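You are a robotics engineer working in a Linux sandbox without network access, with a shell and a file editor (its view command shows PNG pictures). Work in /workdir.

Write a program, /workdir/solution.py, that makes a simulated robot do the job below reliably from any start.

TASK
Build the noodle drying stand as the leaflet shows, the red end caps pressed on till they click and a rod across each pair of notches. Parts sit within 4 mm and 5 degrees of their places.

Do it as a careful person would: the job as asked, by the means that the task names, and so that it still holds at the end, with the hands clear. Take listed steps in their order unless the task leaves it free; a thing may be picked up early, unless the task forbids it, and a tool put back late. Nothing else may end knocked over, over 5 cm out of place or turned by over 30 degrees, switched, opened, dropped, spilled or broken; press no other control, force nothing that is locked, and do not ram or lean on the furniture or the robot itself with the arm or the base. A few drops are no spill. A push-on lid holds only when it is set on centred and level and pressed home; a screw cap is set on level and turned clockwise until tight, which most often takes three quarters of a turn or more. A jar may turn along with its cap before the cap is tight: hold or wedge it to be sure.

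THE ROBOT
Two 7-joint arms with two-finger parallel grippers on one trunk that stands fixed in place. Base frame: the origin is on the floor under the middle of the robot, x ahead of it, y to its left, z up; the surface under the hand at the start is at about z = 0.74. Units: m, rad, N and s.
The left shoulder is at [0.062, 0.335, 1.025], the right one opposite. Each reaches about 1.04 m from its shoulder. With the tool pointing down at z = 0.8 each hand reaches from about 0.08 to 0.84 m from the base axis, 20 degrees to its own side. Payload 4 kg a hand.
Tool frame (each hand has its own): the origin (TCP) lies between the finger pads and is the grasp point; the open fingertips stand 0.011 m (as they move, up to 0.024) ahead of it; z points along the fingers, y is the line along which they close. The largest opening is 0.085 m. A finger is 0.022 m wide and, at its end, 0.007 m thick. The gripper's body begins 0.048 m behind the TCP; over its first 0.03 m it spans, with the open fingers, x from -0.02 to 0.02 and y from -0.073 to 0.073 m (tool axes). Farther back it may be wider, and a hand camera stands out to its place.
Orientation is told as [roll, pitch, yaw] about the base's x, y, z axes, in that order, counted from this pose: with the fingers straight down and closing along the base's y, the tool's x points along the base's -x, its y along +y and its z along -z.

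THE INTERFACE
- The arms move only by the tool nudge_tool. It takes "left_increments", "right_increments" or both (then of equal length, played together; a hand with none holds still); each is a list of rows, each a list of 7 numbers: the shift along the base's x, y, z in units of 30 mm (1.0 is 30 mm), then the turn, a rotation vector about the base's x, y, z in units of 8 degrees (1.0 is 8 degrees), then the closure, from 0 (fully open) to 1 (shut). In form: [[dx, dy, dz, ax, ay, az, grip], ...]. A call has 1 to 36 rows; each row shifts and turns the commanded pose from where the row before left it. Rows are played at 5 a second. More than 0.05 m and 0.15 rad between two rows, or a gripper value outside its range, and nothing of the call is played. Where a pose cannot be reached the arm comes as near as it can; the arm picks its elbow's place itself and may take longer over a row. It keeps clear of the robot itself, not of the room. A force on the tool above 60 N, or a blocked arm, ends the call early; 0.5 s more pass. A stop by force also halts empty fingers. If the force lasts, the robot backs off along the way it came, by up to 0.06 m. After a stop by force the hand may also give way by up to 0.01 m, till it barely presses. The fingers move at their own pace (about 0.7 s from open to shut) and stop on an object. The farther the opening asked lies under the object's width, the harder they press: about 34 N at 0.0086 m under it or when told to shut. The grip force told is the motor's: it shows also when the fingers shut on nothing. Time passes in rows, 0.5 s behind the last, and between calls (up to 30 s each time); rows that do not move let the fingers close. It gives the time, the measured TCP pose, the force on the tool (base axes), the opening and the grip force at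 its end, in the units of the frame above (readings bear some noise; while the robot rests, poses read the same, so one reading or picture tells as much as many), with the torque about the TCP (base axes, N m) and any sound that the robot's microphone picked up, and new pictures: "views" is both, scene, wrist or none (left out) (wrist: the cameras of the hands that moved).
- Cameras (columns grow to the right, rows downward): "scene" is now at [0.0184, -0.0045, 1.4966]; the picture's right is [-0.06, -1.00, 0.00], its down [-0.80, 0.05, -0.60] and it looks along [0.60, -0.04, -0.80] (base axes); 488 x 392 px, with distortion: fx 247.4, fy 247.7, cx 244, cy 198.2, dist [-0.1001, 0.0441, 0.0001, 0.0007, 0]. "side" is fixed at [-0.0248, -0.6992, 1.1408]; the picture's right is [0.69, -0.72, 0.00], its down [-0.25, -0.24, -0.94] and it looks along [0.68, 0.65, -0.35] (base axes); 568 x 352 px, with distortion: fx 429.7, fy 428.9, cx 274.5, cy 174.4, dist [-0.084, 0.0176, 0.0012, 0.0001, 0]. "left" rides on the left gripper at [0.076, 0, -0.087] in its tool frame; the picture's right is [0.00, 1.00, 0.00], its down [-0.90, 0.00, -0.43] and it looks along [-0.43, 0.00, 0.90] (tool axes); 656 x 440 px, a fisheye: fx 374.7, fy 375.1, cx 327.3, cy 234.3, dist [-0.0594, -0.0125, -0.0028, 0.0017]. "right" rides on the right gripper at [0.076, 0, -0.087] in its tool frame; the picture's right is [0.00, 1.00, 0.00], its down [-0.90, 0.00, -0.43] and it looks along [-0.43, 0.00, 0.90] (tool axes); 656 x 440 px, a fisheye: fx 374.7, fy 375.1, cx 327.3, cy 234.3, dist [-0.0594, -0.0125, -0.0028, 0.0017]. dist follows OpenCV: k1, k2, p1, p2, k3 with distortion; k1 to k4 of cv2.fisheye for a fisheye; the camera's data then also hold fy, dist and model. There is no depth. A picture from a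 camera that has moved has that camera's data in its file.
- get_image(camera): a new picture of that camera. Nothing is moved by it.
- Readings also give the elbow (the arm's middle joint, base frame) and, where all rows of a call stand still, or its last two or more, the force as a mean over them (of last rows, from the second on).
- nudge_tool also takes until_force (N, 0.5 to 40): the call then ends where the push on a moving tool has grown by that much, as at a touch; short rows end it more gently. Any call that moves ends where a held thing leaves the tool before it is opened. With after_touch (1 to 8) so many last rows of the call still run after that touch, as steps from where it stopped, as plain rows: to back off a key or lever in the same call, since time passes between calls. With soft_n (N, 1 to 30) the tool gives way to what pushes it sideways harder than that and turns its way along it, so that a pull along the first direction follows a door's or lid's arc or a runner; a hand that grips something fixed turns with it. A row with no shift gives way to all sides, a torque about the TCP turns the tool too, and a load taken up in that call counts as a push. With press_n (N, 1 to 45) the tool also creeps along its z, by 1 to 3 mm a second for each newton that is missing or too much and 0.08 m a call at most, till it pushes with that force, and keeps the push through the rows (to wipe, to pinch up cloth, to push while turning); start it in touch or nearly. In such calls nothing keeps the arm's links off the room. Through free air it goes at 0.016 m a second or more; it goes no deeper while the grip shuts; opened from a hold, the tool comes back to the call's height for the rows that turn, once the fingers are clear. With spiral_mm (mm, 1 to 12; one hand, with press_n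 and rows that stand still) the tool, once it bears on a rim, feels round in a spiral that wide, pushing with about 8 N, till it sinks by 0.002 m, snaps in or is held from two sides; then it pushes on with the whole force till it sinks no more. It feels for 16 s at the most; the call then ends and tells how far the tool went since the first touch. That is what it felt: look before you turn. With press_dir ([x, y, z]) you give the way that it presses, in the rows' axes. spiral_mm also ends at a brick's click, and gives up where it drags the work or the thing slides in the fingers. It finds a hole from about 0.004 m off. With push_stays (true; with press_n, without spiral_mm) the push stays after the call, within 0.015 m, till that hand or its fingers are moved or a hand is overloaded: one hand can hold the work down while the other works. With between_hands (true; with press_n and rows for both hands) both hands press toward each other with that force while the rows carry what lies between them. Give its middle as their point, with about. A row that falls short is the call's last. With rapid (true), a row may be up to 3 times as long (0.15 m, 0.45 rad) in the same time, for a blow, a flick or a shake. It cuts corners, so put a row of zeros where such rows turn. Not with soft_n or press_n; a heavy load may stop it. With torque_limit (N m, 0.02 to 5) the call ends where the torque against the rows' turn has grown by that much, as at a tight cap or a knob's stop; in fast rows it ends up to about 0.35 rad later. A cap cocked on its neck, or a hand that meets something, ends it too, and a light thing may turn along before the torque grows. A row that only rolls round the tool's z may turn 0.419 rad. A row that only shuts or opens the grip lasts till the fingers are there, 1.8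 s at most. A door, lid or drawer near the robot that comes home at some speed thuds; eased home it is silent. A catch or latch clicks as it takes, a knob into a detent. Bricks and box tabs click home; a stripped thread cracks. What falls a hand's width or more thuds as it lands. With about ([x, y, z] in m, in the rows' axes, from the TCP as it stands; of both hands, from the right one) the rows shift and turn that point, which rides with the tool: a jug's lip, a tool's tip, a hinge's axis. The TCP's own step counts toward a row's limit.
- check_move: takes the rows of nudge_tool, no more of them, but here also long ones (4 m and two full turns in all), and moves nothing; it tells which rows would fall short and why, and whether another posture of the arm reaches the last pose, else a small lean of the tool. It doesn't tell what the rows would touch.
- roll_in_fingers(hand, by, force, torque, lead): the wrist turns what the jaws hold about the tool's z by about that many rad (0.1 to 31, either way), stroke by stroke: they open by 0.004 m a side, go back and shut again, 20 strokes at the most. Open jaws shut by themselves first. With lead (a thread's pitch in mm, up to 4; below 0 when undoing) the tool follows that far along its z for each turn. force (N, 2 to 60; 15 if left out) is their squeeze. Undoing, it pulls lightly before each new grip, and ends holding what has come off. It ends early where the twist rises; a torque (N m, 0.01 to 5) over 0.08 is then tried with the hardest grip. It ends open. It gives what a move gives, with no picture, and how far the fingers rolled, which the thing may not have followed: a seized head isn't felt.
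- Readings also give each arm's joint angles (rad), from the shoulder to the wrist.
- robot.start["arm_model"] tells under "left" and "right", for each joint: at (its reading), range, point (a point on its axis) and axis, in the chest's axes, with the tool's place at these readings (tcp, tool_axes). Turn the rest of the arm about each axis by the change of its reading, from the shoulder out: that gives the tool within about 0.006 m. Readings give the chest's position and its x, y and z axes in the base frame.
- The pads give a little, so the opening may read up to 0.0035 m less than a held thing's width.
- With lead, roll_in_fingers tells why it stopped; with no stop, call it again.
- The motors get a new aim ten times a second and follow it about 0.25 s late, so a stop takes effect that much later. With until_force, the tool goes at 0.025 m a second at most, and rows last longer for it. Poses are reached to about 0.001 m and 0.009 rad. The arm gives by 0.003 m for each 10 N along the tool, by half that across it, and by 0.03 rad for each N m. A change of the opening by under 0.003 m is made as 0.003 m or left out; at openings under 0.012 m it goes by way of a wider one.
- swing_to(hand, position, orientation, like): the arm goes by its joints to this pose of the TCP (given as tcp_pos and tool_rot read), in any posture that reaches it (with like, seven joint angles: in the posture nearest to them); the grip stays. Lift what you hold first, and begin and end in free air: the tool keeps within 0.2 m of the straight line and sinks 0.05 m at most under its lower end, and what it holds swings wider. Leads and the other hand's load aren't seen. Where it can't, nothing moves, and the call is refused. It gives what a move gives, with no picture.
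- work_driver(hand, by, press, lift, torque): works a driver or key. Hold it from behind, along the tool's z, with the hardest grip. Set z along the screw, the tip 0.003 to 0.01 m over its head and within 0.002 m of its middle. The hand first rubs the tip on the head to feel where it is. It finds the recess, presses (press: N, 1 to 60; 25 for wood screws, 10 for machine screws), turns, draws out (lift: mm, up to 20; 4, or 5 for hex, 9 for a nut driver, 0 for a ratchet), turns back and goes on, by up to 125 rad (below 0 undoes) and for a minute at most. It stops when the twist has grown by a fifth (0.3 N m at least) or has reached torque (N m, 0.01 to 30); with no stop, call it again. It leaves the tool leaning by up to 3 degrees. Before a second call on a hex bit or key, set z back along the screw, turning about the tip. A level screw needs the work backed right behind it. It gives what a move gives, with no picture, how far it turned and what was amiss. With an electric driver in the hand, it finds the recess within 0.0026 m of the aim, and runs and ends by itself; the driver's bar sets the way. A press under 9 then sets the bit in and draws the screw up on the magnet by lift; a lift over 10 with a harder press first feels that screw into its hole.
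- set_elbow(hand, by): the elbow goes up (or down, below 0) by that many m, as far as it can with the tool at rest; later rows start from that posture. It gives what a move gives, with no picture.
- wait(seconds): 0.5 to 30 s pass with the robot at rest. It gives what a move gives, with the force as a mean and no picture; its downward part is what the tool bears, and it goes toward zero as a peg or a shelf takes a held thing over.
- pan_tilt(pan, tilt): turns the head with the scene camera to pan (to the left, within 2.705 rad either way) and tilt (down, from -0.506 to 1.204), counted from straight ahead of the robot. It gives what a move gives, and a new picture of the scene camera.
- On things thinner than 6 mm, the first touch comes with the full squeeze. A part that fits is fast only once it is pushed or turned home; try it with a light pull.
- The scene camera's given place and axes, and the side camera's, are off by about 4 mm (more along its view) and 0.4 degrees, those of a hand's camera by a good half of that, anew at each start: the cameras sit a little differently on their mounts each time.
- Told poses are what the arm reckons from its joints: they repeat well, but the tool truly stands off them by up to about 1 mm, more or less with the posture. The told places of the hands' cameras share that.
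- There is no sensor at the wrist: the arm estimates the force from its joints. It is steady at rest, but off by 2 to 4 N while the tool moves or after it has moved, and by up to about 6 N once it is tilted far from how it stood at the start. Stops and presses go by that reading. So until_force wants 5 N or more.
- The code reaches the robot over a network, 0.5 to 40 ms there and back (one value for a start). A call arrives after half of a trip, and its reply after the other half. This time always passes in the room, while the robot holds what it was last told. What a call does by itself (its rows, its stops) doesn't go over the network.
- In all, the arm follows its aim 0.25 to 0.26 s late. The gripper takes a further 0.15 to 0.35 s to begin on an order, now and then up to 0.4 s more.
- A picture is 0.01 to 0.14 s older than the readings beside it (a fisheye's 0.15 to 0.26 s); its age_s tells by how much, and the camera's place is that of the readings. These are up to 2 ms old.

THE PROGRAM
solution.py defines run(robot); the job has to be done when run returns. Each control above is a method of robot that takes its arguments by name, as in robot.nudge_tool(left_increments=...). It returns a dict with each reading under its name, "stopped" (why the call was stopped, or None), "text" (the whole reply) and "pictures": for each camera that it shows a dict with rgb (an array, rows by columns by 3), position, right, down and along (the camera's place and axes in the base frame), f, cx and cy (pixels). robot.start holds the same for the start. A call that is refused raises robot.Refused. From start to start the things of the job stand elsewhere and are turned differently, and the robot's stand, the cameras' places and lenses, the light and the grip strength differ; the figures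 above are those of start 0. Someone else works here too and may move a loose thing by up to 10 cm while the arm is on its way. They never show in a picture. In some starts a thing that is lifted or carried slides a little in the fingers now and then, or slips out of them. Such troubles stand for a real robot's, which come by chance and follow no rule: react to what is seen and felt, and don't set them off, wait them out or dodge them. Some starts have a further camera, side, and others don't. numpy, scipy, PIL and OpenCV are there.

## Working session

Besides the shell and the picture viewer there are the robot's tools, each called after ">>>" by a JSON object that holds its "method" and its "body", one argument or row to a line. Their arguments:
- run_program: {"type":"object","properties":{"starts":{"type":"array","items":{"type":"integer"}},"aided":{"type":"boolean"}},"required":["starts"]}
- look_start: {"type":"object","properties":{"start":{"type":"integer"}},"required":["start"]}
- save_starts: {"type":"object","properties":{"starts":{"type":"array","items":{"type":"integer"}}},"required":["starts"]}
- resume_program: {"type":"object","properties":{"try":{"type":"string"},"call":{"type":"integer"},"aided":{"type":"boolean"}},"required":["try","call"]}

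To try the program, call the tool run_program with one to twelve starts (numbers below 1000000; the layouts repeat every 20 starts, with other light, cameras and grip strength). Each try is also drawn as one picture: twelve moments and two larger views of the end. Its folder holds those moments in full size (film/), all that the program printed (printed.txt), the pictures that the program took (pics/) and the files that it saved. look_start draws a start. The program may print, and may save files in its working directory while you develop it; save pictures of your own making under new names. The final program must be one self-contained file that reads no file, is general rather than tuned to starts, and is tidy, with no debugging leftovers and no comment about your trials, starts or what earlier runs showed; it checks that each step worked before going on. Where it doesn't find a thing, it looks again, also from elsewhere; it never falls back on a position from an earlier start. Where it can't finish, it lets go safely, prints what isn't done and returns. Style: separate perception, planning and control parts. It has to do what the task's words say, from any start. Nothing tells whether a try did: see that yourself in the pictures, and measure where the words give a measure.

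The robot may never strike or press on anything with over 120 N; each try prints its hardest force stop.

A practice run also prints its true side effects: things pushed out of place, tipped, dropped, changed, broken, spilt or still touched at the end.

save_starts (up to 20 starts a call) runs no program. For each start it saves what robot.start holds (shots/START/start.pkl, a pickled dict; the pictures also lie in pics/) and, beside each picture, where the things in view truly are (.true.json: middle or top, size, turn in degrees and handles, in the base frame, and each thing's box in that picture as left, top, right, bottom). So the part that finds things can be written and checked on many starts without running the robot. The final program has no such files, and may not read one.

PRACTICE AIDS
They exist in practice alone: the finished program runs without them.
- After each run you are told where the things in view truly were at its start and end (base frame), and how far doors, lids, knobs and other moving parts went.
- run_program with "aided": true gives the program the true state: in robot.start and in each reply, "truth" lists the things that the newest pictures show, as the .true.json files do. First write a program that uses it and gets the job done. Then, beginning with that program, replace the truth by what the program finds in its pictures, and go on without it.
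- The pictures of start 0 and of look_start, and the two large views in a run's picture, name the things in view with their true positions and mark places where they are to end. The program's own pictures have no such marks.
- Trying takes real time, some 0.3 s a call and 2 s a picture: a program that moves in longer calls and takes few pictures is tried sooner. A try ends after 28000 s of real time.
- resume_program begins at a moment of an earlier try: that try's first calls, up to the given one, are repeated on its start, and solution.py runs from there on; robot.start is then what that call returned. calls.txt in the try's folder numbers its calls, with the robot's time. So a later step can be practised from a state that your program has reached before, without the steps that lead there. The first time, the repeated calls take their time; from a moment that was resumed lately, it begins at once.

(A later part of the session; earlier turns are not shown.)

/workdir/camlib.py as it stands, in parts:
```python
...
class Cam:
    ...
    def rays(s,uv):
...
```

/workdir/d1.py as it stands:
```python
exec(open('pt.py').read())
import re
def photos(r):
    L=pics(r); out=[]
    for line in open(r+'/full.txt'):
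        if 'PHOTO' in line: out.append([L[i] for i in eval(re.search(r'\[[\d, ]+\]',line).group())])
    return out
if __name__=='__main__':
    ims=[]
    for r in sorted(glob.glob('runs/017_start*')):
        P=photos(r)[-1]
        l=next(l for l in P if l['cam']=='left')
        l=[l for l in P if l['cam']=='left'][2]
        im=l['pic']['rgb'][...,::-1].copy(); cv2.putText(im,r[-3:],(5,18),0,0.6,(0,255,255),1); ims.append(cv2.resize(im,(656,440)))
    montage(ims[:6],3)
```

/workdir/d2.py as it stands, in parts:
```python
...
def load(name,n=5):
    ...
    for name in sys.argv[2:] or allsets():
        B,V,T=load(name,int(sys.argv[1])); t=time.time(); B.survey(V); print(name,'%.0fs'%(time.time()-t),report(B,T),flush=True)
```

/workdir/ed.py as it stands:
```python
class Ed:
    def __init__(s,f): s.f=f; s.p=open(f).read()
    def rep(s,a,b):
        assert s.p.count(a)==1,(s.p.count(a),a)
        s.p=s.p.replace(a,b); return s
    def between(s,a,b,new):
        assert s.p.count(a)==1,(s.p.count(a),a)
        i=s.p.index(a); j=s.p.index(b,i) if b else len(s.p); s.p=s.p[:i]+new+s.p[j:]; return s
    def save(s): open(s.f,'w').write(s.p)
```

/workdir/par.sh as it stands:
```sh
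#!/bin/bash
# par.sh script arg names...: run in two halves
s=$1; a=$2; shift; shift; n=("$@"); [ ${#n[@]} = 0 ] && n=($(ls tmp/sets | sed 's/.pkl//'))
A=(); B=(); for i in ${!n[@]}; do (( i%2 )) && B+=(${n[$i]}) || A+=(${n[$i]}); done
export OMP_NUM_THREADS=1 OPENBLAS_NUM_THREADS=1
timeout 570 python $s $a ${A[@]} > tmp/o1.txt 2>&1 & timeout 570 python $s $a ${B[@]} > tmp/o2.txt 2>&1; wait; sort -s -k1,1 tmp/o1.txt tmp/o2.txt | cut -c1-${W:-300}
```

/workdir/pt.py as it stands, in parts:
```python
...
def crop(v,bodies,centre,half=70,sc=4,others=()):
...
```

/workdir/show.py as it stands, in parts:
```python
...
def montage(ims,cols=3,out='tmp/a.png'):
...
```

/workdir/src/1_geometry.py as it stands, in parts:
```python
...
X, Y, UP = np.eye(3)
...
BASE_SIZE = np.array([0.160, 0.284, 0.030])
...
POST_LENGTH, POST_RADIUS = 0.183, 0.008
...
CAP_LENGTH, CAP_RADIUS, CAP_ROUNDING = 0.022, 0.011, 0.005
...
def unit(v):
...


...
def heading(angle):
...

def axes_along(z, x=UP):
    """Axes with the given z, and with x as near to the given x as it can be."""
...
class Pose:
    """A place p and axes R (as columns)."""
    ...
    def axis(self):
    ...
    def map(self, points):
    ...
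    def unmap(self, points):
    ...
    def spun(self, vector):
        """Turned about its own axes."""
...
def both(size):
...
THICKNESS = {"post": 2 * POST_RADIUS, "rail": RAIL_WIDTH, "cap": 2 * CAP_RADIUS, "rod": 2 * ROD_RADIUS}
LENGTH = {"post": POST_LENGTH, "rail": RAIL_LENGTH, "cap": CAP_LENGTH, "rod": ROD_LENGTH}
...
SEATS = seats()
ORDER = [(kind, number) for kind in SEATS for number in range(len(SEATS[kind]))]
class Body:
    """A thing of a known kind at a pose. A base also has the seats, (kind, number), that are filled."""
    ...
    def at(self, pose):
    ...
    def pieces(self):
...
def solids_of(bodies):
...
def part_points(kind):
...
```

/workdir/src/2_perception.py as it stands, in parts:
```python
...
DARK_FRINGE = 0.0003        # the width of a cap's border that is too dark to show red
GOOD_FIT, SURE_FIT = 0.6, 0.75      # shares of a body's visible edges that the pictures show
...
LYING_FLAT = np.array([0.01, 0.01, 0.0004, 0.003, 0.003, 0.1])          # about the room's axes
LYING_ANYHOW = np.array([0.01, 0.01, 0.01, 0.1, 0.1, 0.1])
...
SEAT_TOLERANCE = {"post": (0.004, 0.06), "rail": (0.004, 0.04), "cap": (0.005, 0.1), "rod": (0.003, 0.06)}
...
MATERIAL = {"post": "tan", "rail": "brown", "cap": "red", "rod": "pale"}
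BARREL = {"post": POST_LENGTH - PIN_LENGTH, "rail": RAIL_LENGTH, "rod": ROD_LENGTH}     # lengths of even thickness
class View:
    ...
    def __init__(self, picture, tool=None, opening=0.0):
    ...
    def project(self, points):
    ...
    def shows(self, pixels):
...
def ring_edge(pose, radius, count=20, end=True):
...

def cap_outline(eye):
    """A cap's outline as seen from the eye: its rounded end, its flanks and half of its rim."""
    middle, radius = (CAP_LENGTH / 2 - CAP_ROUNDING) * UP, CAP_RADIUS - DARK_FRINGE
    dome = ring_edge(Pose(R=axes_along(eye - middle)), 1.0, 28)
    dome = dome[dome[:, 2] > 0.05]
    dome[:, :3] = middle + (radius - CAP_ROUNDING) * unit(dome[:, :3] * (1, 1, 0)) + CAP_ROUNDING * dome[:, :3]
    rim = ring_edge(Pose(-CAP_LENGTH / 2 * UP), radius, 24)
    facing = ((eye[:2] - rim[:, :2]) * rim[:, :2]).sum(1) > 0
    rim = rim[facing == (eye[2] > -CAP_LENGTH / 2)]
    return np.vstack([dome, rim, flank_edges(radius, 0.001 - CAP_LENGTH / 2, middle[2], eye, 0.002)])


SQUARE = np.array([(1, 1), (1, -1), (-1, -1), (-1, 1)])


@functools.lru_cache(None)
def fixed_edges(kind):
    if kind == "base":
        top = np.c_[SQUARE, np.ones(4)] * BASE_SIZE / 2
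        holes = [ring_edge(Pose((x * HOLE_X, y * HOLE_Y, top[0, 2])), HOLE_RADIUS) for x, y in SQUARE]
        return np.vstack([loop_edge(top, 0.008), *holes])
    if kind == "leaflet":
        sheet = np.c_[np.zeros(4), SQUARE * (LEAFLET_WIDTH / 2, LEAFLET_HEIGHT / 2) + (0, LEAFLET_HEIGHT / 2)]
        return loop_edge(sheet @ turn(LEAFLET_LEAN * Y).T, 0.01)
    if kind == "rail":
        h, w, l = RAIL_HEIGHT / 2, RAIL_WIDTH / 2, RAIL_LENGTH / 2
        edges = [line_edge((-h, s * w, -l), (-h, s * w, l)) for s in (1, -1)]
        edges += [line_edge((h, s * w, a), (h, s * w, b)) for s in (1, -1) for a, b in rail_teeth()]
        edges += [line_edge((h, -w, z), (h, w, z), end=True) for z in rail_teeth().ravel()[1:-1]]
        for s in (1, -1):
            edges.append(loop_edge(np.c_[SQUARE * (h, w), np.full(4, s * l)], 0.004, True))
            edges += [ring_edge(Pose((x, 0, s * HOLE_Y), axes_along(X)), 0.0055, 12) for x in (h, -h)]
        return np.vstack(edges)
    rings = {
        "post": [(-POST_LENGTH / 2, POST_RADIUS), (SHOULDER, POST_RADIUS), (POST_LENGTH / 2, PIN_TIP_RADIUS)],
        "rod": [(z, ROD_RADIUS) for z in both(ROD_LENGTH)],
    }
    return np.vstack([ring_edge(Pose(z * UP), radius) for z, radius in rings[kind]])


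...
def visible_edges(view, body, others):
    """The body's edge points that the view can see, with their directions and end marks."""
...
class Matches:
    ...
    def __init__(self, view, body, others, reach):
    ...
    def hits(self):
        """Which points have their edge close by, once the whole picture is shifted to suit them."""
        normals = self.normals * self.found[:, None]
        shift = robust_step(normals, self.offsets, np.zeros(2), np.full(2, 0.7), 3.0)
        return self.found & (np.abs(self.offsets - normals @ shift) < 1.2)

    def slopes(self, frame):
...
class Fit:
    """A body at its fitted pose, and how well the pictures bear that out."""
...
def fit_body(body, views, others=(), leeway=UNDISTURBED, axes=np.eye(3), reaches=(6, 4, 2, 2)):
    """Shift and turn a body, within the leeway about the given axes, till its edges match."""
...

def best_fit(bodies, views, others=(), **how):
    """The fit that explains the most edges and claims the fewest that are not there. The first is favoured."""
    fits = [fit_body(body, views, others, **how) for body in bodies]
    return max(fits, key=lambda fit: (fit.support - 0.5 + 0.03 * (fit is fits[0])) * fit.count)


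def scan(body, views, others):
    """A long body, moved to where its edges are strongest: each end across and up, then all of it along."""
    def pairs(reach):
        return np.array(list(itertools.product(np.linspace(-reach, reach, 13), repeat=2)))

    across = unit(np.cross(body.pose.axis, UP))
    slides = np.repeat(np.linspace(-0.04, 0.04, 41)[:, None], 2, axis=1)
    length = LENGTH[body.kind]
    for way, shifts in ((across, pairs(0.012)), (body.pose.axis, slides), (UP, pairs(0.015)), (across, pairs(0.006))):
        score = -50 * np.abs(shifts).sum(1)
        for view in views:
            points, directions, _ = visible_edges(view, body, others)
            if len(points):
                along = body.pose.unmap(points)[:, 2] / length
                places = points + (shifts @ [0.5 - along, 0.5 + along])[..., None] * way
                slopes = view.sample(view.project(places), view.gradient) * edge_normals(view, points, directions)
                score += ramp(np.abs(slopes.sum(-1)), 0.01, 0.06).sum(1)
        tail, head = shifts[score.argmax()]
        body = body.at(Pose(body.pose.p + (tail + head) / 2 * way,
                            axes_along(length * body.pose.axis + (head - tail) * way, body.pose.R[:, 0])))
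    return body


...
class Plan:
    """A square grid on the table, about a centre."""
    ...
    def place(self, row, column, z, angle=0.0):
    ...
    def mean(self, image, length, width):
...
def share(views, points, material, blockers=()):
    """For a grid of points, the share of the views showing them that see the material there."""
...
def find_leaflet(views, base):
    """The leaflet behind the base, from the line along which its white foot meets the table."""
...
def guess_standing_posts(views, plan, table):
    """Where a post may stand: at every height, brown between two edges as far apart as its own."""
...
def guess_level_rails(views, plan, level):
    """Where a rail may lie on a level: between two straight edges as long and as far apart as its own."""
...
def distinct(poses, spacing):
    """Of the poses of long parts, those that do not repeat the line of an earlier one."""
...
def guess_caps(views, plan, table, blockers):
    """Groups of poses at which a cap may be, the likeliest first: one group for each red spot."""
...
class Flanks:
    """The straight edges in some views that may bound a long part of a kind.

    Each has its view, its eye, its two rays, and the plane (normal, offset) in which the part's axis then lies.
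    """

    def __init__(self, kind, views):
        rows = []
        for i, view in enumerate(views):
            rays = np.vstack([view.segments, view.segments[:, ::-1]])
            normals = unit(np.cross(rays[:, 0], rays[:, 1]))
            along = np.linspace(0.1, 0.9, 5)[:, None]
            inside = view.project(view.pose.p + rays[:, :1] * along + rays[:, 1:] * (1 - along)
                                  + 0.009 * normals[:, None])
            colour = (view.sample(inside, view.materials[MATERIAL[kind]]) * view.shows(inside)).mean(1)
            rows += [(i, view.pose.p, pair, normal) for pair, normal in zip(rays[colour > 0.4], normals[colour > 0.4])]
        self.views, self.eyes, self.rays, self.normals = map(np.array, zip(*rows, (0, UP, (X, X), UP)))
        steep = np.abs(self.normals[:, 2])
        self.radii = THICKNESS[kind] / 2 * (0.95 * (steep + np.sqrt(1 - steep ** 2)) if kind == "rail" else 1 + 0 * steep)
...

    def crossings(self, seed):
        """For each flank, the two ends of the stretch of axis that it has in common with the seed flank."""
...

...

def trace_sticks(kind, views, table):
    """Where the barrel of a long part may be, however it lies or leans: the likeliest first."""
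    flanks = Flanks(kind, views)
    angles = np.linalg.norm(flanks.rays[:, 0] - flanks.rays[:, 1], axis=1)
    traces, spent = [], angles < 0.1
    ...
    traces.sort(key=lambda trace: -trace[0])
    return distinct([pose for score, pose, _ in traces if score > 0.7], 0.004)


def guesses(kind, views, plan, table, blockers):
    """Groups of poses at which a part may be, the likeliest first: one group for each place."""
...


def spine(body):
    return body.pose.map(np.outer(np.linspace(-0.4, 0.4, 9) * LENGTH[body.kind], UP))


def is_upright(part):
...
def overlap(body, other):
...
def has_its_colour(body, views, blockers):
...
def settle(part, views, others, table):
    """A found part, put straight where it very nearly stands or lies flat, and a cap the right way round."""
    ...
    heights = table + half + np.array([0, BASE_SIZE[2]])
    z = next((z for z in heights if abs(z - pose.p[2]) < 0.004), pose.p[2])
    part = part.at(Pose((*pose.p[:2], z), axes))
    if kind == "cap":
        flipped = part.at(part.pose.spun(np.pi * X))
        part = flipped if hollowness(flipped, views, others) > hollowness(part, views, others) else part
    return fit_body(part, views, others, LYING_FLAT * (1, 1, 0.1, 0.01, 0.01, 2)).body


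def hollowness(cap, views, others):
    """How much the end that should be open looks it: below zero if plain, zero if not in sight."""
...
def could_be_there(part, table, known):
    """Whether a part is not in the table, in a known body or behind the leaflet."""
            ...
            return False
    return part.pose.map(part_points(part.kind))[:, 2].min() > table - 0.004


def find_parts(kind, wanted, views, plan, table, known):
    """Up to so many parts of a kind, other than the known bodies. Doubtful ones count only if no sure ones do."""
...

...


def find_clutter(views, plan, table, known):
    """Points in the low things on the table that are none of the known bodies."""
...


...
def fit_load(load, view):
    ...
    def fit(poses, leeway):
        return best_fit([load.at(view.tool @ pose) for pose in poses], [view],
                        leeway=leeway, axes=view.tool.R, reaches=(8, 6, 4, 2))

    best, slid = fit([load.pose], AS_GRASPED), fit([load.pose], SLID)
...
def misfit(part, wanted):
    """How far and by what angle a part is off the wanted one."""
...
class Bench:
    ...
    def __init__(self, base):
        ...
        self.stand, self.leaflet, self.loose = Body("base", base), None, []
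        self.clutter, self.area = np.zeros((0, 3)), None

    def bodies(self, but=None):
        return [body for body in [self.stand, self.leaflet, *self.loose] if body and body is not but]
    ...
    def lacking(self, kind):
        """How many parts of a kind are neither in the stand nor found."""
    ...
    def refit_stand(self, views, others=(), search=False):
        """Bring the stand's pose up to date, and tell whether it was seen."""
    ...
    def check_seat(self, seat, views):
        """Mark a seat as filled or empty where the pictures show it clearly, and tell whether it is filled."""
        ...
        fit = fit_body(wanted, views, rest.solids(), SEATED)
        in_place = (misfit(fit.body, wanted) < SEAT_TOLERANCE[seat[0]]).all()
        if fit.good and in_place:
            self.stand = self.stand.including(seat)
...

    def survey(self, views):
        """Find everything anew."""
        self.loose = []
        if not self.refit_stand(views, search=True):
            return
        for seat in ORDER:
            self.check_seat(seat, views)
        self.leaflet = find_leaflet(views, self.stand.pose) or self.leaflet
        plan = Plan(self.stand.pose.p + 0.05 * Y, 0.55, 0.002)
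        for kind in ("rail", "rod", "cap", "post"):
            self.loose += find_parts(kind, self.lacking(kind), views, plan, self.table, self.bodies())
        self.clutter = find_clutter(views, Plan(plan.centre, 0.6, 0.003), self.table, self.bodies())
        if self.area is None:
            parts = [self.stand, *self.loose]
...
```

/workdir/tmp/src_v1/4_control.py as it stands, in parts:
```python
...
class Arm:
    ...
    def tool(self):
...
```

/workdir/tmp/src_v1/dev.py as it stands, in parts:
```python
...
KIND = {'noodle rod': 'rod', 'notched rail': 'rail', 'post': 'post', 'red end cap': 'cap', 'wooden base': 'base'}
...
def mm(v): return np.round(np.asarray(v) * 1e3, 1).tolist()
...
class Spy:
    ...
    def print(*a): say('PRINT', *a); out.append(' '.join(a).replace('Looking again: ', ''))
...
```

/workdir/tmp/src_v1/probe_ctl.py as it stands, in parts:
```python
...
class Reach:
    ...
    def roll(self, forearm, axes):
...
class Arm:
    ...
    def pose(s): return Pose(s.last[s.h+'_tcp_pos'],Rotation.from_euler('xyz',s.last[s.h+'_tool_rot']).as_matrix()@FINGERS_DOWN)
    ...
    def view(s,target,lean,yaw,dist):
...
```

View /workdir/tmp/a.png

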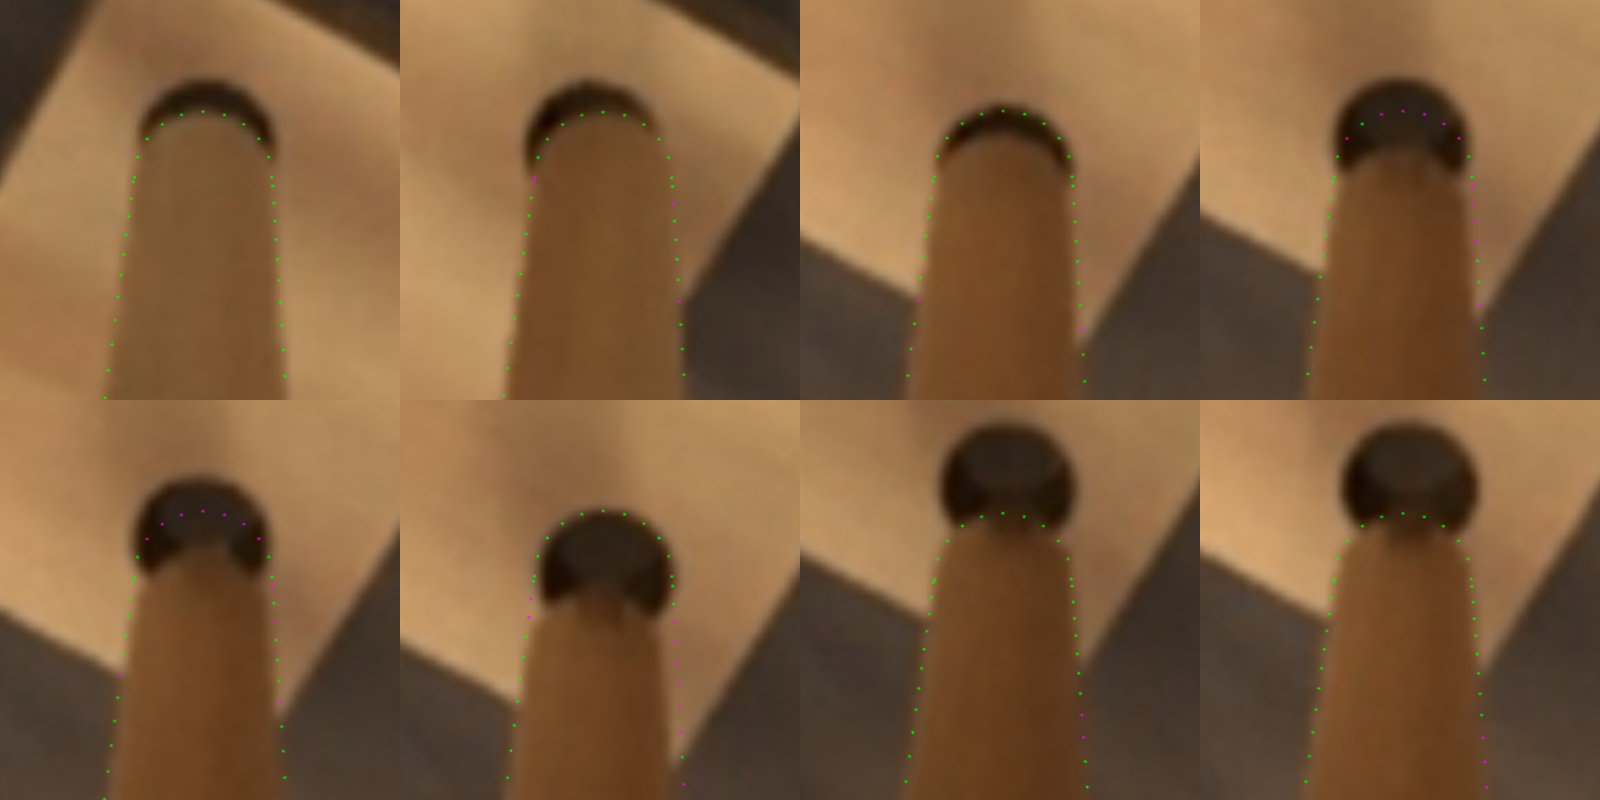

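```bash
cd /workdir && python - <<'E'
from ed import Ed
e=Ed('src/2_perception.py')
e.between("def cap_outline(eye):","SQUARE =",'''@functools.lru_cache(None)
def cap_surface():
    """Points on a cap's rim and on its rounded end."""
    radius, bends = CAP_RADIUS - DARK_FRINGE, np.linspace(0, np.pi / 2, 6)
    rings = zip(np.r_[-CAP_LENGTH / 2, CAP_LENGTH / 2 - CAP_ROUNDING * (1 - np.sin(bends))],
                np.r_[radius, radius - CAP_ROUNDING * (1 - np.cos(bends))])
    return np.vstack([ring_edge(Pose(z * UP), r, 48)[:, :3] for z, r in rings])


def cap_outline(eye, count=40):
    """Evenly spaced points on a cap's outline as seen from the eye. Every other one counts as an end."""
    sight = Pose(eye, axes_along(-eye))
    seen = sight.unmap(cap_surface())
    flat = seen[:, :2] / seen[:, 2:]
    hull = cv2.convexHull(flat.astype(np.float32), returnPoints=False)[:, 0]
    hull = np.r_[hull, hull[0]]
    way = np.r_[0, np.cumsum(np.linalg.norm(np.diff(flat[hull], axis=0), axis=1))]
    marks = np.linspace(0, way[-1], count, endpoint=False)
    outline = np.column_stack([np.interp(marks, way, values) for values in np.c_[cap_surface(), flat][hull].T])
    directions = unit(np.roll(outline[:, 3:], -1, 0) - np.roll(outline[:, 3:], 1, 0)) @ sight.R.T[:2]
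    return np.c_[outline[:, :3], directions, np.arange(count) % 2]


''')
e.rep('''        return self.found & (np.abs(self.offsets - normals @ shift) < 1.2)
''','''        slack = 0.0005 * self.view.focal[0] / np.linalg.norm(self.points - self.view.pose.p, axis=1)
        return self.found & (np.abs(self.offsets - normals @ shift) < np.maximum(slack, 1.2))
''')
e.rep('''    def __init__(self, kind, views):
        rows = []
''','''    def __init__(self, kind, views, known):
        tips = [piece.pose.map(np.outer(both(LENGTH[kind]), UP))
                for body in known for piece in body.pieces() if piece.kind == kind]
        rows = []
''')
e.between("            rows += [(i, view.pose.p, pair, normal)","    def crossings",'''            steep = np.abs(normals[:, 2])
            radii = THICKNESS[kind] / 2 * (0.95 * (steep + np.sqrt(1 - steep ** 2)) if kind == "rail" else steep ** 0)
            keep = colour > 0.4
            for ends in tips:
                keep &= np.abs((ends - view.pose.p) @ normals.T - radii).max(0) > 0.0025
            rows += [(i, view.pose.p, *row) for row in zip(rays[keep], normals[keep], radii[keep])]
        self.views, self.eyes, self.rays, self.normals, self.radii = map(np.array, zip(*rows, (0, UP, (X, X), UP, 0)))
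        self.offsets = (self.normals * self.eyes).sum(1) + self.radii

''')
e.rep("The straight edges in some views that may bound a long part of a kind.","The straight edges in some views that may bound a long part of a kind, and bound no known one.")
e.rep("def trace_sticks(kind, views, table):","def trace_sticks(kind, views, table, known):").rep("flanks = Flanks(kind, views)","flanks = Flanks(kind, views, known)")
e.between("def guesses(","def spine(",'''def guesses(kind, views, plan, table, known):
    """Groups of poses at which a part may be, the likeliest first: one group for each place.

    The known bodies, the stand first, may grow in number meanwhile.
    """
    if kind == "cap":
        yield from guess_caps(views, plan, table, solids_of(known))
        return
    if kind == "post":
        yield from ([pose] for pose in guess_standing_posts(views, plan, table))
    turns = {"rod": [0 * X], "post": [0 * X, np.pi * X], "rail": np.outer(np.arange(4), np.pi / 2 * UP)}[kind]
    ways = [Pose().spun(way) @ Pose((LENGTH[kind] - BARREL[kind]) / 2 * UP) for way in turns]
    for level in (table, table + BASE_SIZE[2]) if kind == "rail" else ():
        yield from ([pose @ way for way in ways] for pose in guess_level_rails(views, plan, level))
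    count = None
    while count != len(known):
        count = len(known)
        yield from ([pose @ way for way in ways] for pose in trace_sticks(kind, views, table, known))
    yield from ([known[0].pose @ seat] for seat in SEATS[kind])


''')
e.between("def find_parts(","def find_clutter",'''def find_parts(kind, wanted, views, plan, table, known, phantoms):
    """Up to so many parts of a kind, other than the known bodies, and whether all of them are sure.

    Doubtful ones count only if no sure ones do, and last of all those that a close look has not borne out.
    """
    bodies, doubtful = list(known), []

    def take(fit):
        if len(bodies) < len(known) + wanted and could_be_there(fit.body, table, bodies):
            bodies.append(settle(fit.body, views, solids_of(bodies), table))

    for poses in guesses(kind, views, plan, table, bodies) if wanted else ():
        trials, solids = [Body(kind, pose) for pose in poses], solids_of(bodies)
        if not could_be_there(trials[0], table - 0.01, bodies) or not has_its_colour(trials[0], views, solids):
            continue
        if kind != "cap" and not is_upright(trials[0]):
            trials += [scan(trial, views, solids) for trial in trials]
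        fit = best_fit(trials, views, solids, leeway=LYING_ANYHOW)
        if fit.good and has_its_colour(fit.body, views, solids):
            merit = fit.support - 0.1 * sum(overlap(fit.body, other) for other in phantoms if other.kind == kind)
            if merit > SURE_FIT - 0.1 * is_upright(fit.body):
                take(fit)
            else:
                doubtful.append((merit, fit))
        if len(bodies) == len(known) + wanted:
            break
    sure = len(bodies) == len(known) + wanted
    for _, fit in sorted(doubtful, key=lambda pair: -pair[0]):
        take(fit)
    return bodies[len(known):], sure


''')
e.rep('''        self.clutter, self.area = np.zeros((0, 3)), None
''','''        self.clutter, self.area = np.zeros((0, 3)), None
        self.phantoms = []          # parts that a close look did not find where they were thought to be
''')
e.rep('''        in_place = (misfit(fit.body, wanted) < SEAT_TOLERANCE[seat[0]]).all()
''','''        trust = 1.4 if seat in self.stand.filled and len(views) > 1 else 1
        in_place = (misfit(fit.body, wanted) / trust < SEAT_TOLERANCE[seat[0]]).all()
''')
e.between("    def survey(self, views):","        self.clutter = find_clutter",'''    def survey(self, views):
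        """Find everything anew, and tell whether all parts were found for sure."""
        self.loose, all_sure = [], True
        if not self.refit_stand(views, search=True):
            return False
        for seat in ORDER:
            self.check_seat(seat, views)
        self.leaflet = find_leaflet(views, self.stand.pose) or self.leaflet
        plan = Plan(self.stand.pose.p + 0.05 * Y, 0.55, 0.002)
        for kind in ("rail", "rod", "cap", "post"):
            parts, sure = find_parts(kind, self.lacking(kind), views, plan, self.table, self.bodies(), self.phantoms)
            self.loose, all_sure = self.loose + parts, all_sure and sure
''')
e.p+="        return all_sure\n"
e.save()
E
sed -i 's/B.survey(V); print(name,/ok=B.survey(V); print(name,"" if ok else "UNSURE",/' d2.py; ./par.sh d2.py 5
```

```text
d300a  6s filled 5 lack [0, 0, 0, 0]
d300b UNSURE 8s filled 5 lack [0, 0, 0, 0]
d302a UNSURE 22s filled 2 lack [0, 0, 1, 0] MISS post[0.708, -0.287, 0.832] t0 FALSE post[0.708, -0.288, 0.844]
d302b UNSURE 11s filled 2 lack [0, 0, 1, 0] off post[0.708, -0.287, 0.832] 3.5mm t0/0
d304a UNSURE 13s filled 0 lack [0, 0, 0, 0]
d304b UNSURE 43s filled 0 lack [0, 0, 0, 0] MISS rod[0.483, 0.24, 0.758] t90 MISS rod[0.483, 0.278, 0.758] t90 MISS rod[0.506, 0.352, 0.746] t90 FALSE rod[0.483, 0.257, 0.761] FALSE rod[0.483, 0.293, 0.761] FALSE rod[0.517, 0.091, 0.782]
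d306a  17s filled 0 lack [0, 0, 0, 0] off rail[0.38, -0.159, 0.78] 0.4mm t179/0
d306b  24s filled 0 lack [0, 0, 0, 0]
d306c  31s filled 0 lack [0, 0, 0, 0] off cap[0.41, -0.291, 0.751] 9.8mm t0/180
d309a UNSURE 36s filled 0 lack [0, 0, 0, 0] MISS post[0.35, -0.344, 0.759] t103 FALSE post[0.424, 0.204, 0.753]
d309b UNSURE 36s filled 0 lack [1, 0, 0, 0] MISS post[0.35, -0.344, 0.759] t103 off cap[0.607, -0.254, 0.751] 4.3mm t179/180
d309c UNSURE 28s filled 0 lack [1, 0, 0, 0] MISS post[0.35, -0.344, 0.759] t103 off cap[0.607, -0.254, 0.751] 4.0mm t179/180
d311a  6s filled 6 lack [0, 0, 0, 0]
d311b UNSURE 8s filled 6 lack [0, 0, 0, 0] off rod[0.527, 0.093, 0.921] 3.8mm t90/90
d311c UNSURE 9s filled 6 lack [0, 0, 0, 0] off rod[0.484, 0.321, 0.762] 4.1mm t89/90
d313a  4s filled 6 lack [0, 0, 0, 0]
d313b  4s filled 6 lack [0, 0, 0, 0]
d313c  4s filled 6 lack [0, 0, 0, 0]
d317a UNSURE 17s filled 3 lack [0, 0, 0, 0]
d317b UNSURE 23s filled 3 lack [0, 0, 0, 0] MISS post[0.54, -0.209, 0.778] t90 off rod[0.499, -0.142, 0.784] 3.6mm t95/95 FALSE post[0.494, 0.129, 0.747]
n100_0  7s filled 0 lack [0, 0, 0, 0]
n100_2 UNSURE 6s filled 5 lack [0, 0, 0, 1] MISS rod[0.562, 0.31, 0.746] t90
n101_0  7s filled 0 lack [0, 0, 0, 0]
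n103_0  18s filled 0 lack [0, 0, 0, 0]
n103_4 UNSURE 2s filled 15 lack [0, 0, 0, 1] MISS rod[0.363, 0.373, 0.746] t90
n105_0  7s filled 0 lack [0, 0, 0, 0]
n107_0 UNSURE 10s filled 0 lack [0, 0, 1, 0] MISS cap[0.562, -0.427, 0.751] t0
n109_0  8s filled 0 lack [0, 0, 0, 0]
n109_1  1s filled 16 lack [0, 0, 0, 0]
n6_14 UNSURE 20s filled 3 lack [0, 0, 0, 0]
```

```bash
cd /workdir && python v4.py runs/015_start10{1,2,3,7,9} runs/017_start31{1,3} 2>&1 | grep -E "cap" | cut -c1-150
```

```text
76 hover cap0  | 0.81 0.80 [0.9, 0.7, 0.0] -0.1 | 0.81 0.76 [0.9, 0.7, 0.1] -0.7 => 0.81 [0.9, 0.7, 0.0] 0.0s
82 hover cap1  | 0.95 0.93 [-0.3, 0.8, 0.0] -0.0 | 0.86 0.89 [-1.3, 0.6, 1.2] 0.5 => 0.95 [-0.3, 0.8, 0.0] 0.0s
85 hover cap2  | 0.90 0.93 [-0.9, 0.9, 0.0] -0.0 | 0.95 0.93 [-1.8, 0.8, 1.4] 0.1 => 0.92 [-0.9, 0.9, 0.0] 0.0s
88 hover cap3  | 0.95 0.93 [-0.3, 0.6, 0.0] 0.0 | 0.95 0.89 [-0.8, 0.5, 0.9] 0.6 => 0.95 [-0.3, 0.6, 0.0] 0.0s
39 hover cap0  | 0.76 0.85 [-0.8, 0.8, -0.0] -0.1 | 0.95 0.93 [-0.0, 0.8, -1.2] -3.2 => 0.95 [-0.0, 0.8, -1.2] 0.0s
43 hover cap1  | 0.86 0.76 [0.7, 0.7, 0.0] -0.0 | 0.90 0.76 [1.2, 0.8, -0.6] -0.7 => 0.82 [0.7, 0.7, 0.0] 0.0s
39 hover cap0  | 0.90 0.85 [0.9, 0.8, 0.1] -0.1 | 0.90 0.85 [0.4, 0.9, 0.8] 0.4 => 0.88 [0.9, 0.8, 0.1] 0.0s
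42 hover cap1  | 0.95 0.93 [0.5, 1.0, 0.1] -0.0 | 0.90 0.89 [-0.3, 1.1, 1.2] 0.1 => 0.95 [0.5, 1.0, 0.1] 0.0s
45 hover cap2  | 0.81 0.85 [-0.1, 0.9, 0.0] 0.0 | 0.81 0.89 [-0.6, 0.9, 0.6] 1.0 => 0.82 [-0.1, 0.9, 0.0] 0.0s
48 hover cap3  | 0.76 0.72 [0.5, 1.0, 0.0] 0.0 | 0.90 0.80 [-0.1, 1.0, 1.4] 1.5 => 0.86 [-0.1, 1.0, 1.4] 0.0s
57 hover cap0  | 0.90 0.85 [0.1, 0.4, 0.0] 0.0 | 0.90 0.85 [-0.1, 0.4, 0.2] 0.4 => 0.88 [0.1, 0.4, 0.0] 0.0s
60 hover cap1  | 0.90 0.80 [0.3, 0.4, 0.0] -0.0 | 0.90 0.80 [0.1, 0.4, 0.3] 0.3 => 0.86 [0.3, 0.4, 0.0] 0.0s
63 hover cap2  | 0.76 0.72 [0.6, 0.6, 0.0] 0.0 | 0.76 0.72 [-0.0, 0.6, 0.8] 1.1 => 0.74 [0.6, 0.6, 0.0] 0.0s
69 hover cap3  | 0.90 0.76 [0.2, 0.0, 0.0] 0.0 | 0.86 0.80 [-0.6, 0.1, 1.5] 0.7 => 0.85 [0.2, 0.0, 0.0] 0.0s
42 hover cap0  | 0.95 0.85 [0.6, 0.4, 0.1] -0.1 | 0.95 0.85 [-0.3, 0.3, 1.2] 0.5 => 0.91 [0.6, 0.4, 0.1] 0.0s
45 hover cap1  | 0.95 0.85 [0.3, 0.3, 0.0] 0.0 | 0.95 0.85 [0.0, 0.3, 0.5] 0.5 => 0.91 [0.3, 0.3, 0.0] 0.0s
48 hover cap2  | 0.81 0.85 [0.3, 0.5, 0.1] -0.1 | 0.81 0.80 [-0.8, 0.5, 1.7] 0.1 => 0.82 [0.3, 0.5, 0.1] 0.0s
51 hover cap3  | 0.95 0.93 [-0.3, 0.5, 0.0] -0.0 | 0.86 0.93 [-1.2, 0.4, 1.4] -0.3 => 0.95 [-0.3, 0.5, 0.0] 0.0s
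```

```bash
cd /workdir && python - <<'E'
from ed import Ed
e=Ed('src/2_perception.py')
e.rep('''        yield from ([pose @ way for way in ways] for pose in trace_sticks(kind, views, table, known))
''','''        for pose in trace_sticks(kind, views, table, known):
            standing = kind == "post" and abs(pose.axis[2]) > 0.99
            yield [Pose((*pose.p[:2], table + POST_LENGTH / 2))] if standing else [pose @ way for way in ways]
''').save()
E
./par.sh d2.py 12 d302a d304a d306c d309a d309b d311b d311c d317a d317b n100_2 n103_4 n107_0 n6_14 d300b
```

```text
d300b UNSURE 18s filled 5 lack [0, 0, 0, 0]
d302a UNSURE 86s filled 2 lack [0, 0, 1, 0] off post[0.708, -0.287, 0.832] 3.7mm t0/0
d304a UNSURE 187s filled 0 lack [0, 0, 0, 0]
d306c  53s filled 0 lack [0, 0, 0, 0] off rod[0.41, 0.059, 0.762] 4.0mm t90/90 off cap[0.41, -0.291, 0.751] 7.4mm t179/180
d309a UNSURE 186s filled 0 lack [0, 0, 0, 0] MISS post[0.35, -0.344, 0.759] t103 FALSE post[0.424, 0.241, 0.754]
d309b UNSURE 168s filled 0 lack [0, 0, 0, 0] MISS post[0.35, -0.344, 0.759] t103 off cap[0.607, -0.254, 0.751] 4.2mm t0/180 FALSE post[0.424, 0.229, 0.753]
d311b UNSURE 22s filled 6 lack [0, 0, 0, 0]
d311c UNSURE 24s filled 6 lack [0, 0, 0, 1] MISS rod[0.527, 0.093, 0.921] t90
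d317a UNSURE 81s filled 3 lack [0, 0, 0, 0]
d317b UNSURE 98s filled 3 lack [0, 0, 1, 0]
n100_2 UNSURE 6s filled 5 lack [0, 0, 0, 1] MISS rod[0.562, 0.31, 0.746] t90
n103_4  5s filled 15 lack [0, 0, 0, 0]
n107_0 UNSURE 10s filled 0 lack [0, 0, 1, 0] MISS cap[0.562, -0.427, 0.751] t0
n6_14  25s filled 3 lack [0, 0, 0, 0]
```

```bash
cd /workdir && cat > d7.py <<'E'
# d7.py name n kind x y z: fit from the truth and show the best views
exec(open('d2.py').read().split("if __name__=='__main__':\n    for name")[0])
ims=[]
for a in sys.argv[1:]:
    name,kind,x,y=a.split(':'); B,V,T=load(name,12); B.refit_stand(V); t=min([t for t in T if KIND[t['name']]==kind],key=lambda t:np.hypot(t['centre'][0]-float(x),t['centre'][1]-float(y)))
    tl=np.radians(t['tilt']); sol=B.stand.solids()
    C=[Body(kind,Pose(t['centre'],axes_along(np.cos(tl)*UP+np.sin(tl)*heading(h)))) for h in np.radians(np.arange(0,360,6 if 5<t['tilt']<175 else 360))]
    C=sorted(C,key=lambda b:-Fit(b,V[::2],sol).support)[:4]
    f=best_fit(C,V,sol,leeway=LYING_ANYHOW); print(a,'%.2f %.2f n%d'%(f.sides,f.ends,f.count),mm(f.pose.p-t['centre']),np.round(f.pose.axis,2),'colour %.2f'%share(V,spine(f.body)[None],MATERIAL[kind],sol).mean())
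    if kind!='cap':
        tr=trace_sticks(kind,V,B.table,[B.stand]); print(len(tr),[(i,mm(f.pose.unmap(p.p))) for i,p in enumerate(tr) if np.hypot(*f.pose.unmap(p.p)[:2])<0.01])
    n=[len(visible_edges(v,f.body,sol)[0]) for v in V]; print(n)
    for i in np.argsort(n)[::-1][[0,2,4,6]]: ims.append(cv2.resize(crop(V[i],[f.body],f.pose.p,24 if kind=='cap' else 110,8 if kind=='cap' else 2,sol),(380,380)))
montage(ims,4)
E
python d7.py d309a:post:0.35:-0.344 d306c:cap:0.41:-0.291 d309b:cap:0.607:-0.254 d311c:rod:0.527:0.093
```

```text
d309a:post:0.35:-0.344 0.82 0.78 n953 [-0.3, -0.2, -1.6] [-0.97 -0.09 -0.22] colour 0.99
227 [(21, [-0.3, -1.4, -16.3]), (45, [8.8, -0.5, -17.0])]
[51, 0, 90, 35, 0, 33, 54, 0, 0, 0, 0, 0, 0, 87, 90, 94, 94, 26, 3, 90, 53, 0, 94, 59]
d306c:cap:0.41:-0.291 0.72 0.73 n493 [-0.4, -0.2, 3.7] [ 0.06 -0.23 -0.97] colour 0.78
[22, 0, 31, 19, 0, 31, 14, 0, 0, 0, 0, 0, 40, 40, 30, 40, 40, 26, 40, 40, 40, 0, 0, 40]
d309b:cap:0.607:-0.254 0.86 0.85 n565 [-0.2, -0.5, 0.9] [ 0.02 -0.14 -0.99] colour 0.80
[40, 9, 8, 0, 0, 40, 40, 0, 0, 0, 0, 0, 40, 40, 28, 40, 40, 40, 40, 40, 40, 40, 0, 40]
d311c:rod:0.527:0.093 0.66 0.61 n572 [1.7, 0.2, -0.8] [-1.    0.06 -0.01] colour 0.77
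33 [(11, [5.4, 1.2, 5.9]), (15, [0.8, -0.2, 5.4]), (22, [-2.5, -7.1, 14.1]), (28, [2.7, -1.2, 3.7])]
[47, 0, 45, 58, 0, 74, 68, 23, 0, 0, 0, 0, 57, 0, 46, 7, 0, 75, 72, 0, 0, 0, 0, 0]
```

View /workdir/tmp/a.png

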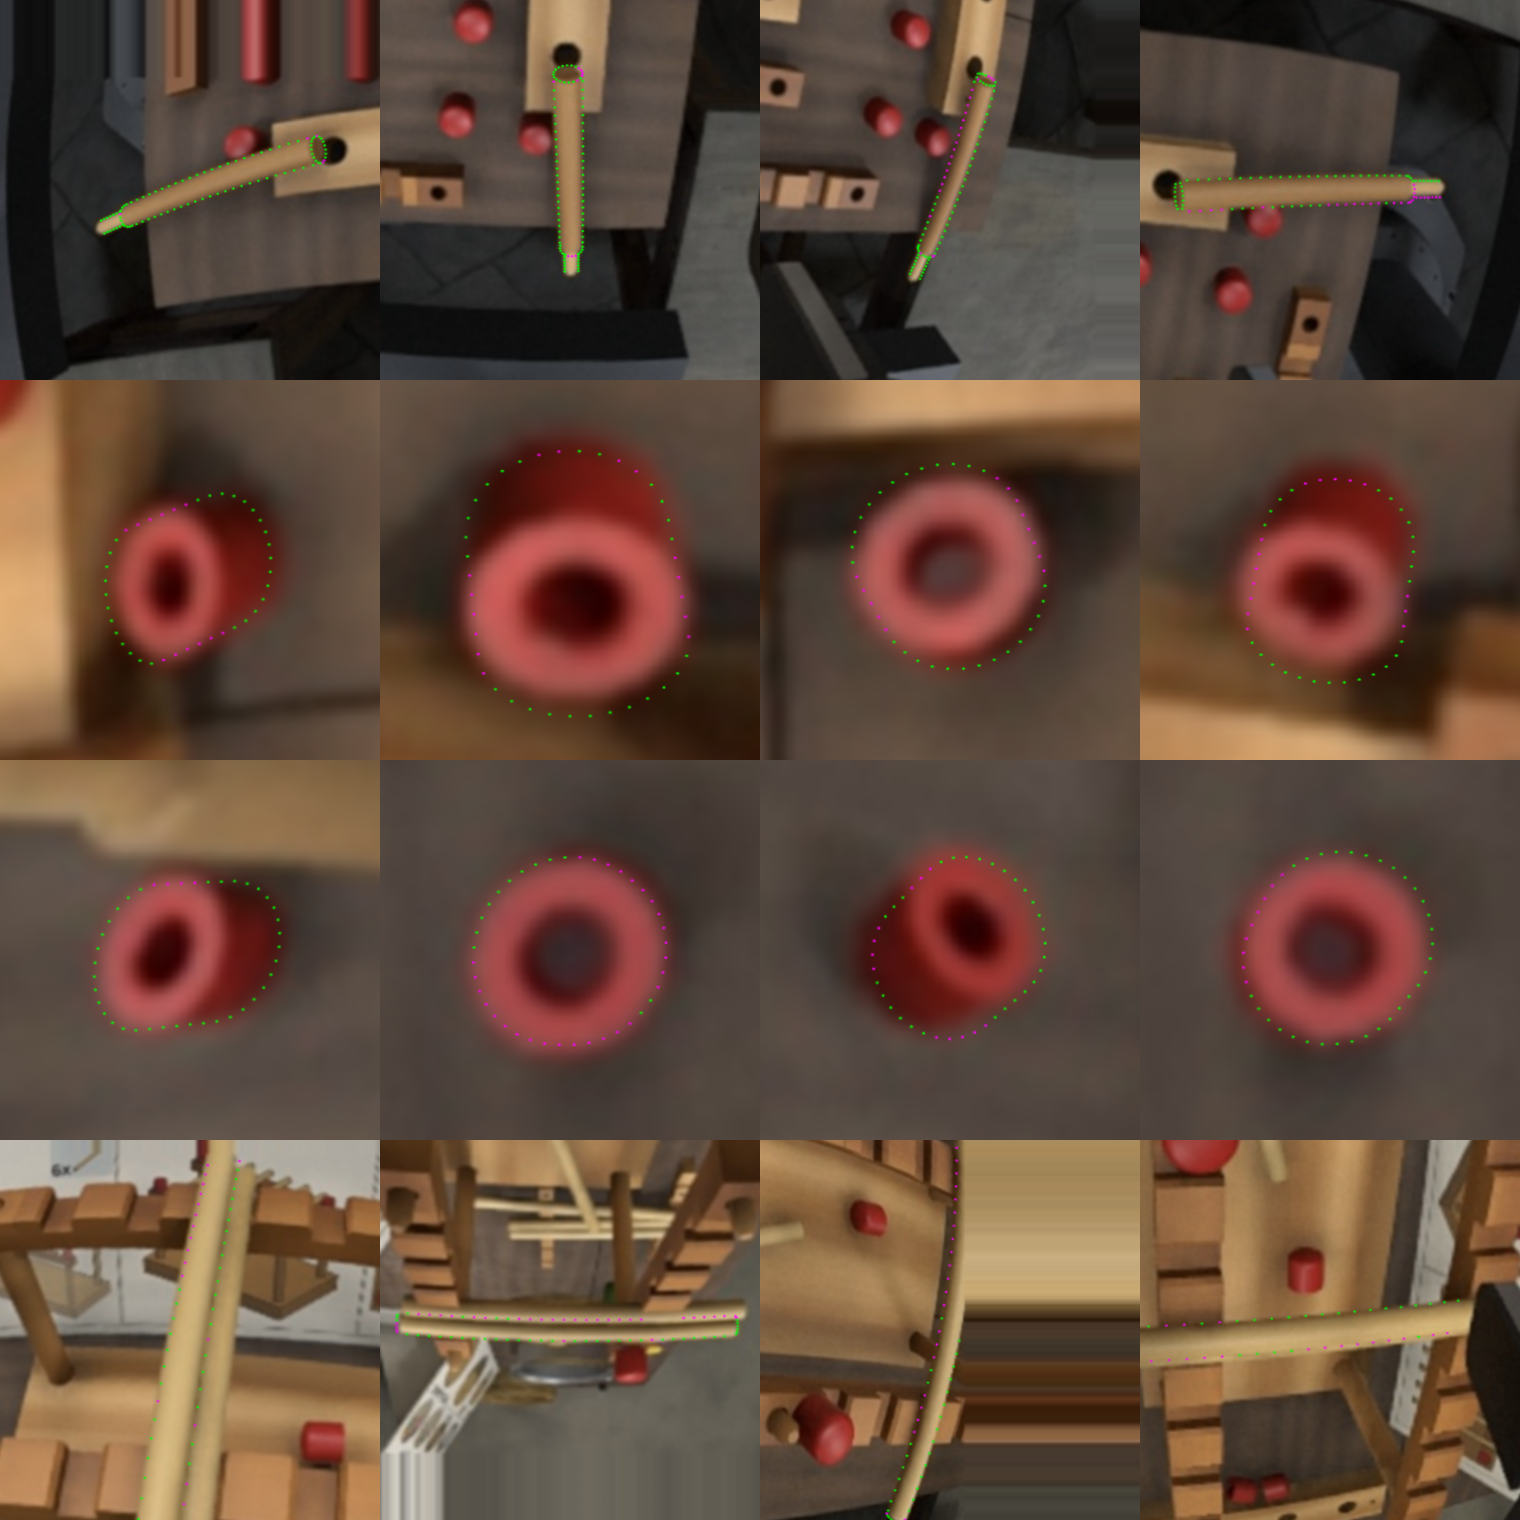

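```bash
cd /workdir && python - <<'E'
from ed import Ed
e=Ed('src/2_perception.py')
e.rep('''    return part.pose.map(part_points(part.kind))[:, 2].min() > table - 0.004
''','''    return spine(part)[2:-2, 2].min() > table + THICKNESS[part.kind] / 2 - 0.005
''')
e.rep('''    z = next((z for z in heights if abs(z - pose.p[2]) < 0.004), pose.p[2])
    part = part.at(Pose((*pose.p[:2], z), axes))
    if kind == "cap":
        flipped = part.at(part.pose.spun(np.pi * X))
        part = flipped if hollowness(flipped, views, others) > hollowness(part, views, others) else part
    return fit_body(part, views, others, LYING_FLAT * (1, 1, 0.1, 0.01, 0.01, 2)).body
''','''    z = next((z for z in heights if abs(z - pose.p[2]) < (0.01 if kind == "cap" else 0.004)), pose.p[2])
    ways = [Pose((*pose.p[:2], z), axes).spun(flip * X) for flip in (0, np.pi)[:1 + (kind == "cap")]]
    parts = [fit_body(part.at(way), views, others, LYING_FLAT * (1, 1, 0.1, 0.01, 0.01, 2)).body for way in ways]
    return max(parts, key=lambda cap: hollowness(cap, views, others)) if kind == "cap" else parts[0]
''')
e.rep('''def find_parts(kind, wanted''','''def examine(trials, views, table, known):
    """The best fit that starts from one of some trial bodies at one place, or None if there is no good one."""
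    kind, solids = trials[0].kind, solids_of(known)
    if not could_be_there(trials[0], table - 0.01, known) or not has_its_colour(trials[0], views, solids):
        return None
    views = [view for view in views if view.shows(view.project(spine(trials[0])[None])).mean() > 0.3]
    if len(views) < 2:
        return None
    fits = [fit_body(trial, views, solids, LYING_ANYHOW) for trial in trials]
    if kind == "rail" or kind != "cap" and not is_upright(trials[0]) and max(fit.sides for fit in fits) > 0.45:
        fits += [fit_body(scan(trial, views, solids), views, solids, LYING_ANYHOW) for trial in trials]
    fit = most_convincing([fit for fit in fits if could_be_there(fit.body, table, known)])
    return fit if fit and fit.good and has_its_colour(fit.body, views, solids) else None


def find_parts(kind, wanted''')
e.between("        trials, solids = [Body(kind, pose) for pose in poses]","            merit = fit.support",'''        fit = examine([Body(kind, pose) for pose in poses], views, table, bodies)
        if fit:
''')
e.between("def best_fit(","def scan(",'''def most_convincing(fits):
    """The fit that explains the most edges and claims the fewest that are not there. The first is favoured."""
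    return max(fits, key=lambda fit: (fit.support - 0.5 + 0.03 * (fit is fits[0])) * fit.count, default=None)


''')
e.rep('''        return best_fit([load.at(view.tool @ pose) for pose in poses], [view],
                        leeway=leeway, axes=view.tool.R, reaches=(8, 6, 4, 2))
''','''        bodies = [load.at(view.tool @ pose) for pose in poses]
        return most_convincing([fit_body(body, [view], (), leeway, view.tool.R, (8, 6, 4, 2)) for body in bodies])
''')
e.rep("    return distinct([pose for score, pose, _ in traces if score > 0.7], 0.004)","    return distinct([pose for score, pose, _ in traces if score > 0.5 + 0.02 * len(views)], 0.004)")
e.save()
E
sed -i 's/f=best_fit(C,V,sol,leeway=LYING_ANYHOW)/f=most_convincing([fit_body(c,V,sol,LYING_ANYHOW) for c in C])/' d7.py
./par.sh d2.py 12 d302a d304a d306c d309a d309b d311b d311c d317a d317b d300b
```

```text
d300b UNSURE 16s filled 5 lack [0, 0, 0, 0]
d302a UNSURE 47s filled 2 lack [0, 0, 1, 0] off post[0.708, -0.287, 0.832] 3.7mm t0/0
d304a UNSURE 106s filled 0 lack [0, 0, 0, 0]
d306c  44s filled 0 lack [0, 0, 0, 0] off rail[0.38, -0.159, 0.78] 0.4mm t179/0 off rod[0.41, 0.059, 0.762] 4.0mm t90/90
d309a UNSURE 93s filled 0 lack [0, 0, 0, 0]
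d309b  29s filled 0 lack [0, 0, 0, 0] MISS post[0.476, 0.06, 0.778] t90 FALSE post[0.667, -0.135, 0.788]
d311b UNSURE 17s filled 6 lack [0, 0, 0, 0]
d311c UNSURE 20s filled 6 lack [0, 0, 0, 1] MISS rod[0.527, 0.093, 0.921] t90
d317a  27s filled 3 lack [0, 0, 0, 0] MISS post[0.534, -0.207, 0.778] t90 FALSE post[0.612, -0.238, 0.787]
d317b UNSURE 38s filled 3 lack [0, 0, 1, 0] MISS post[0.54, -0.209, 0.778] t90 FALSE post[0.612, -0.256, 0.792]
```

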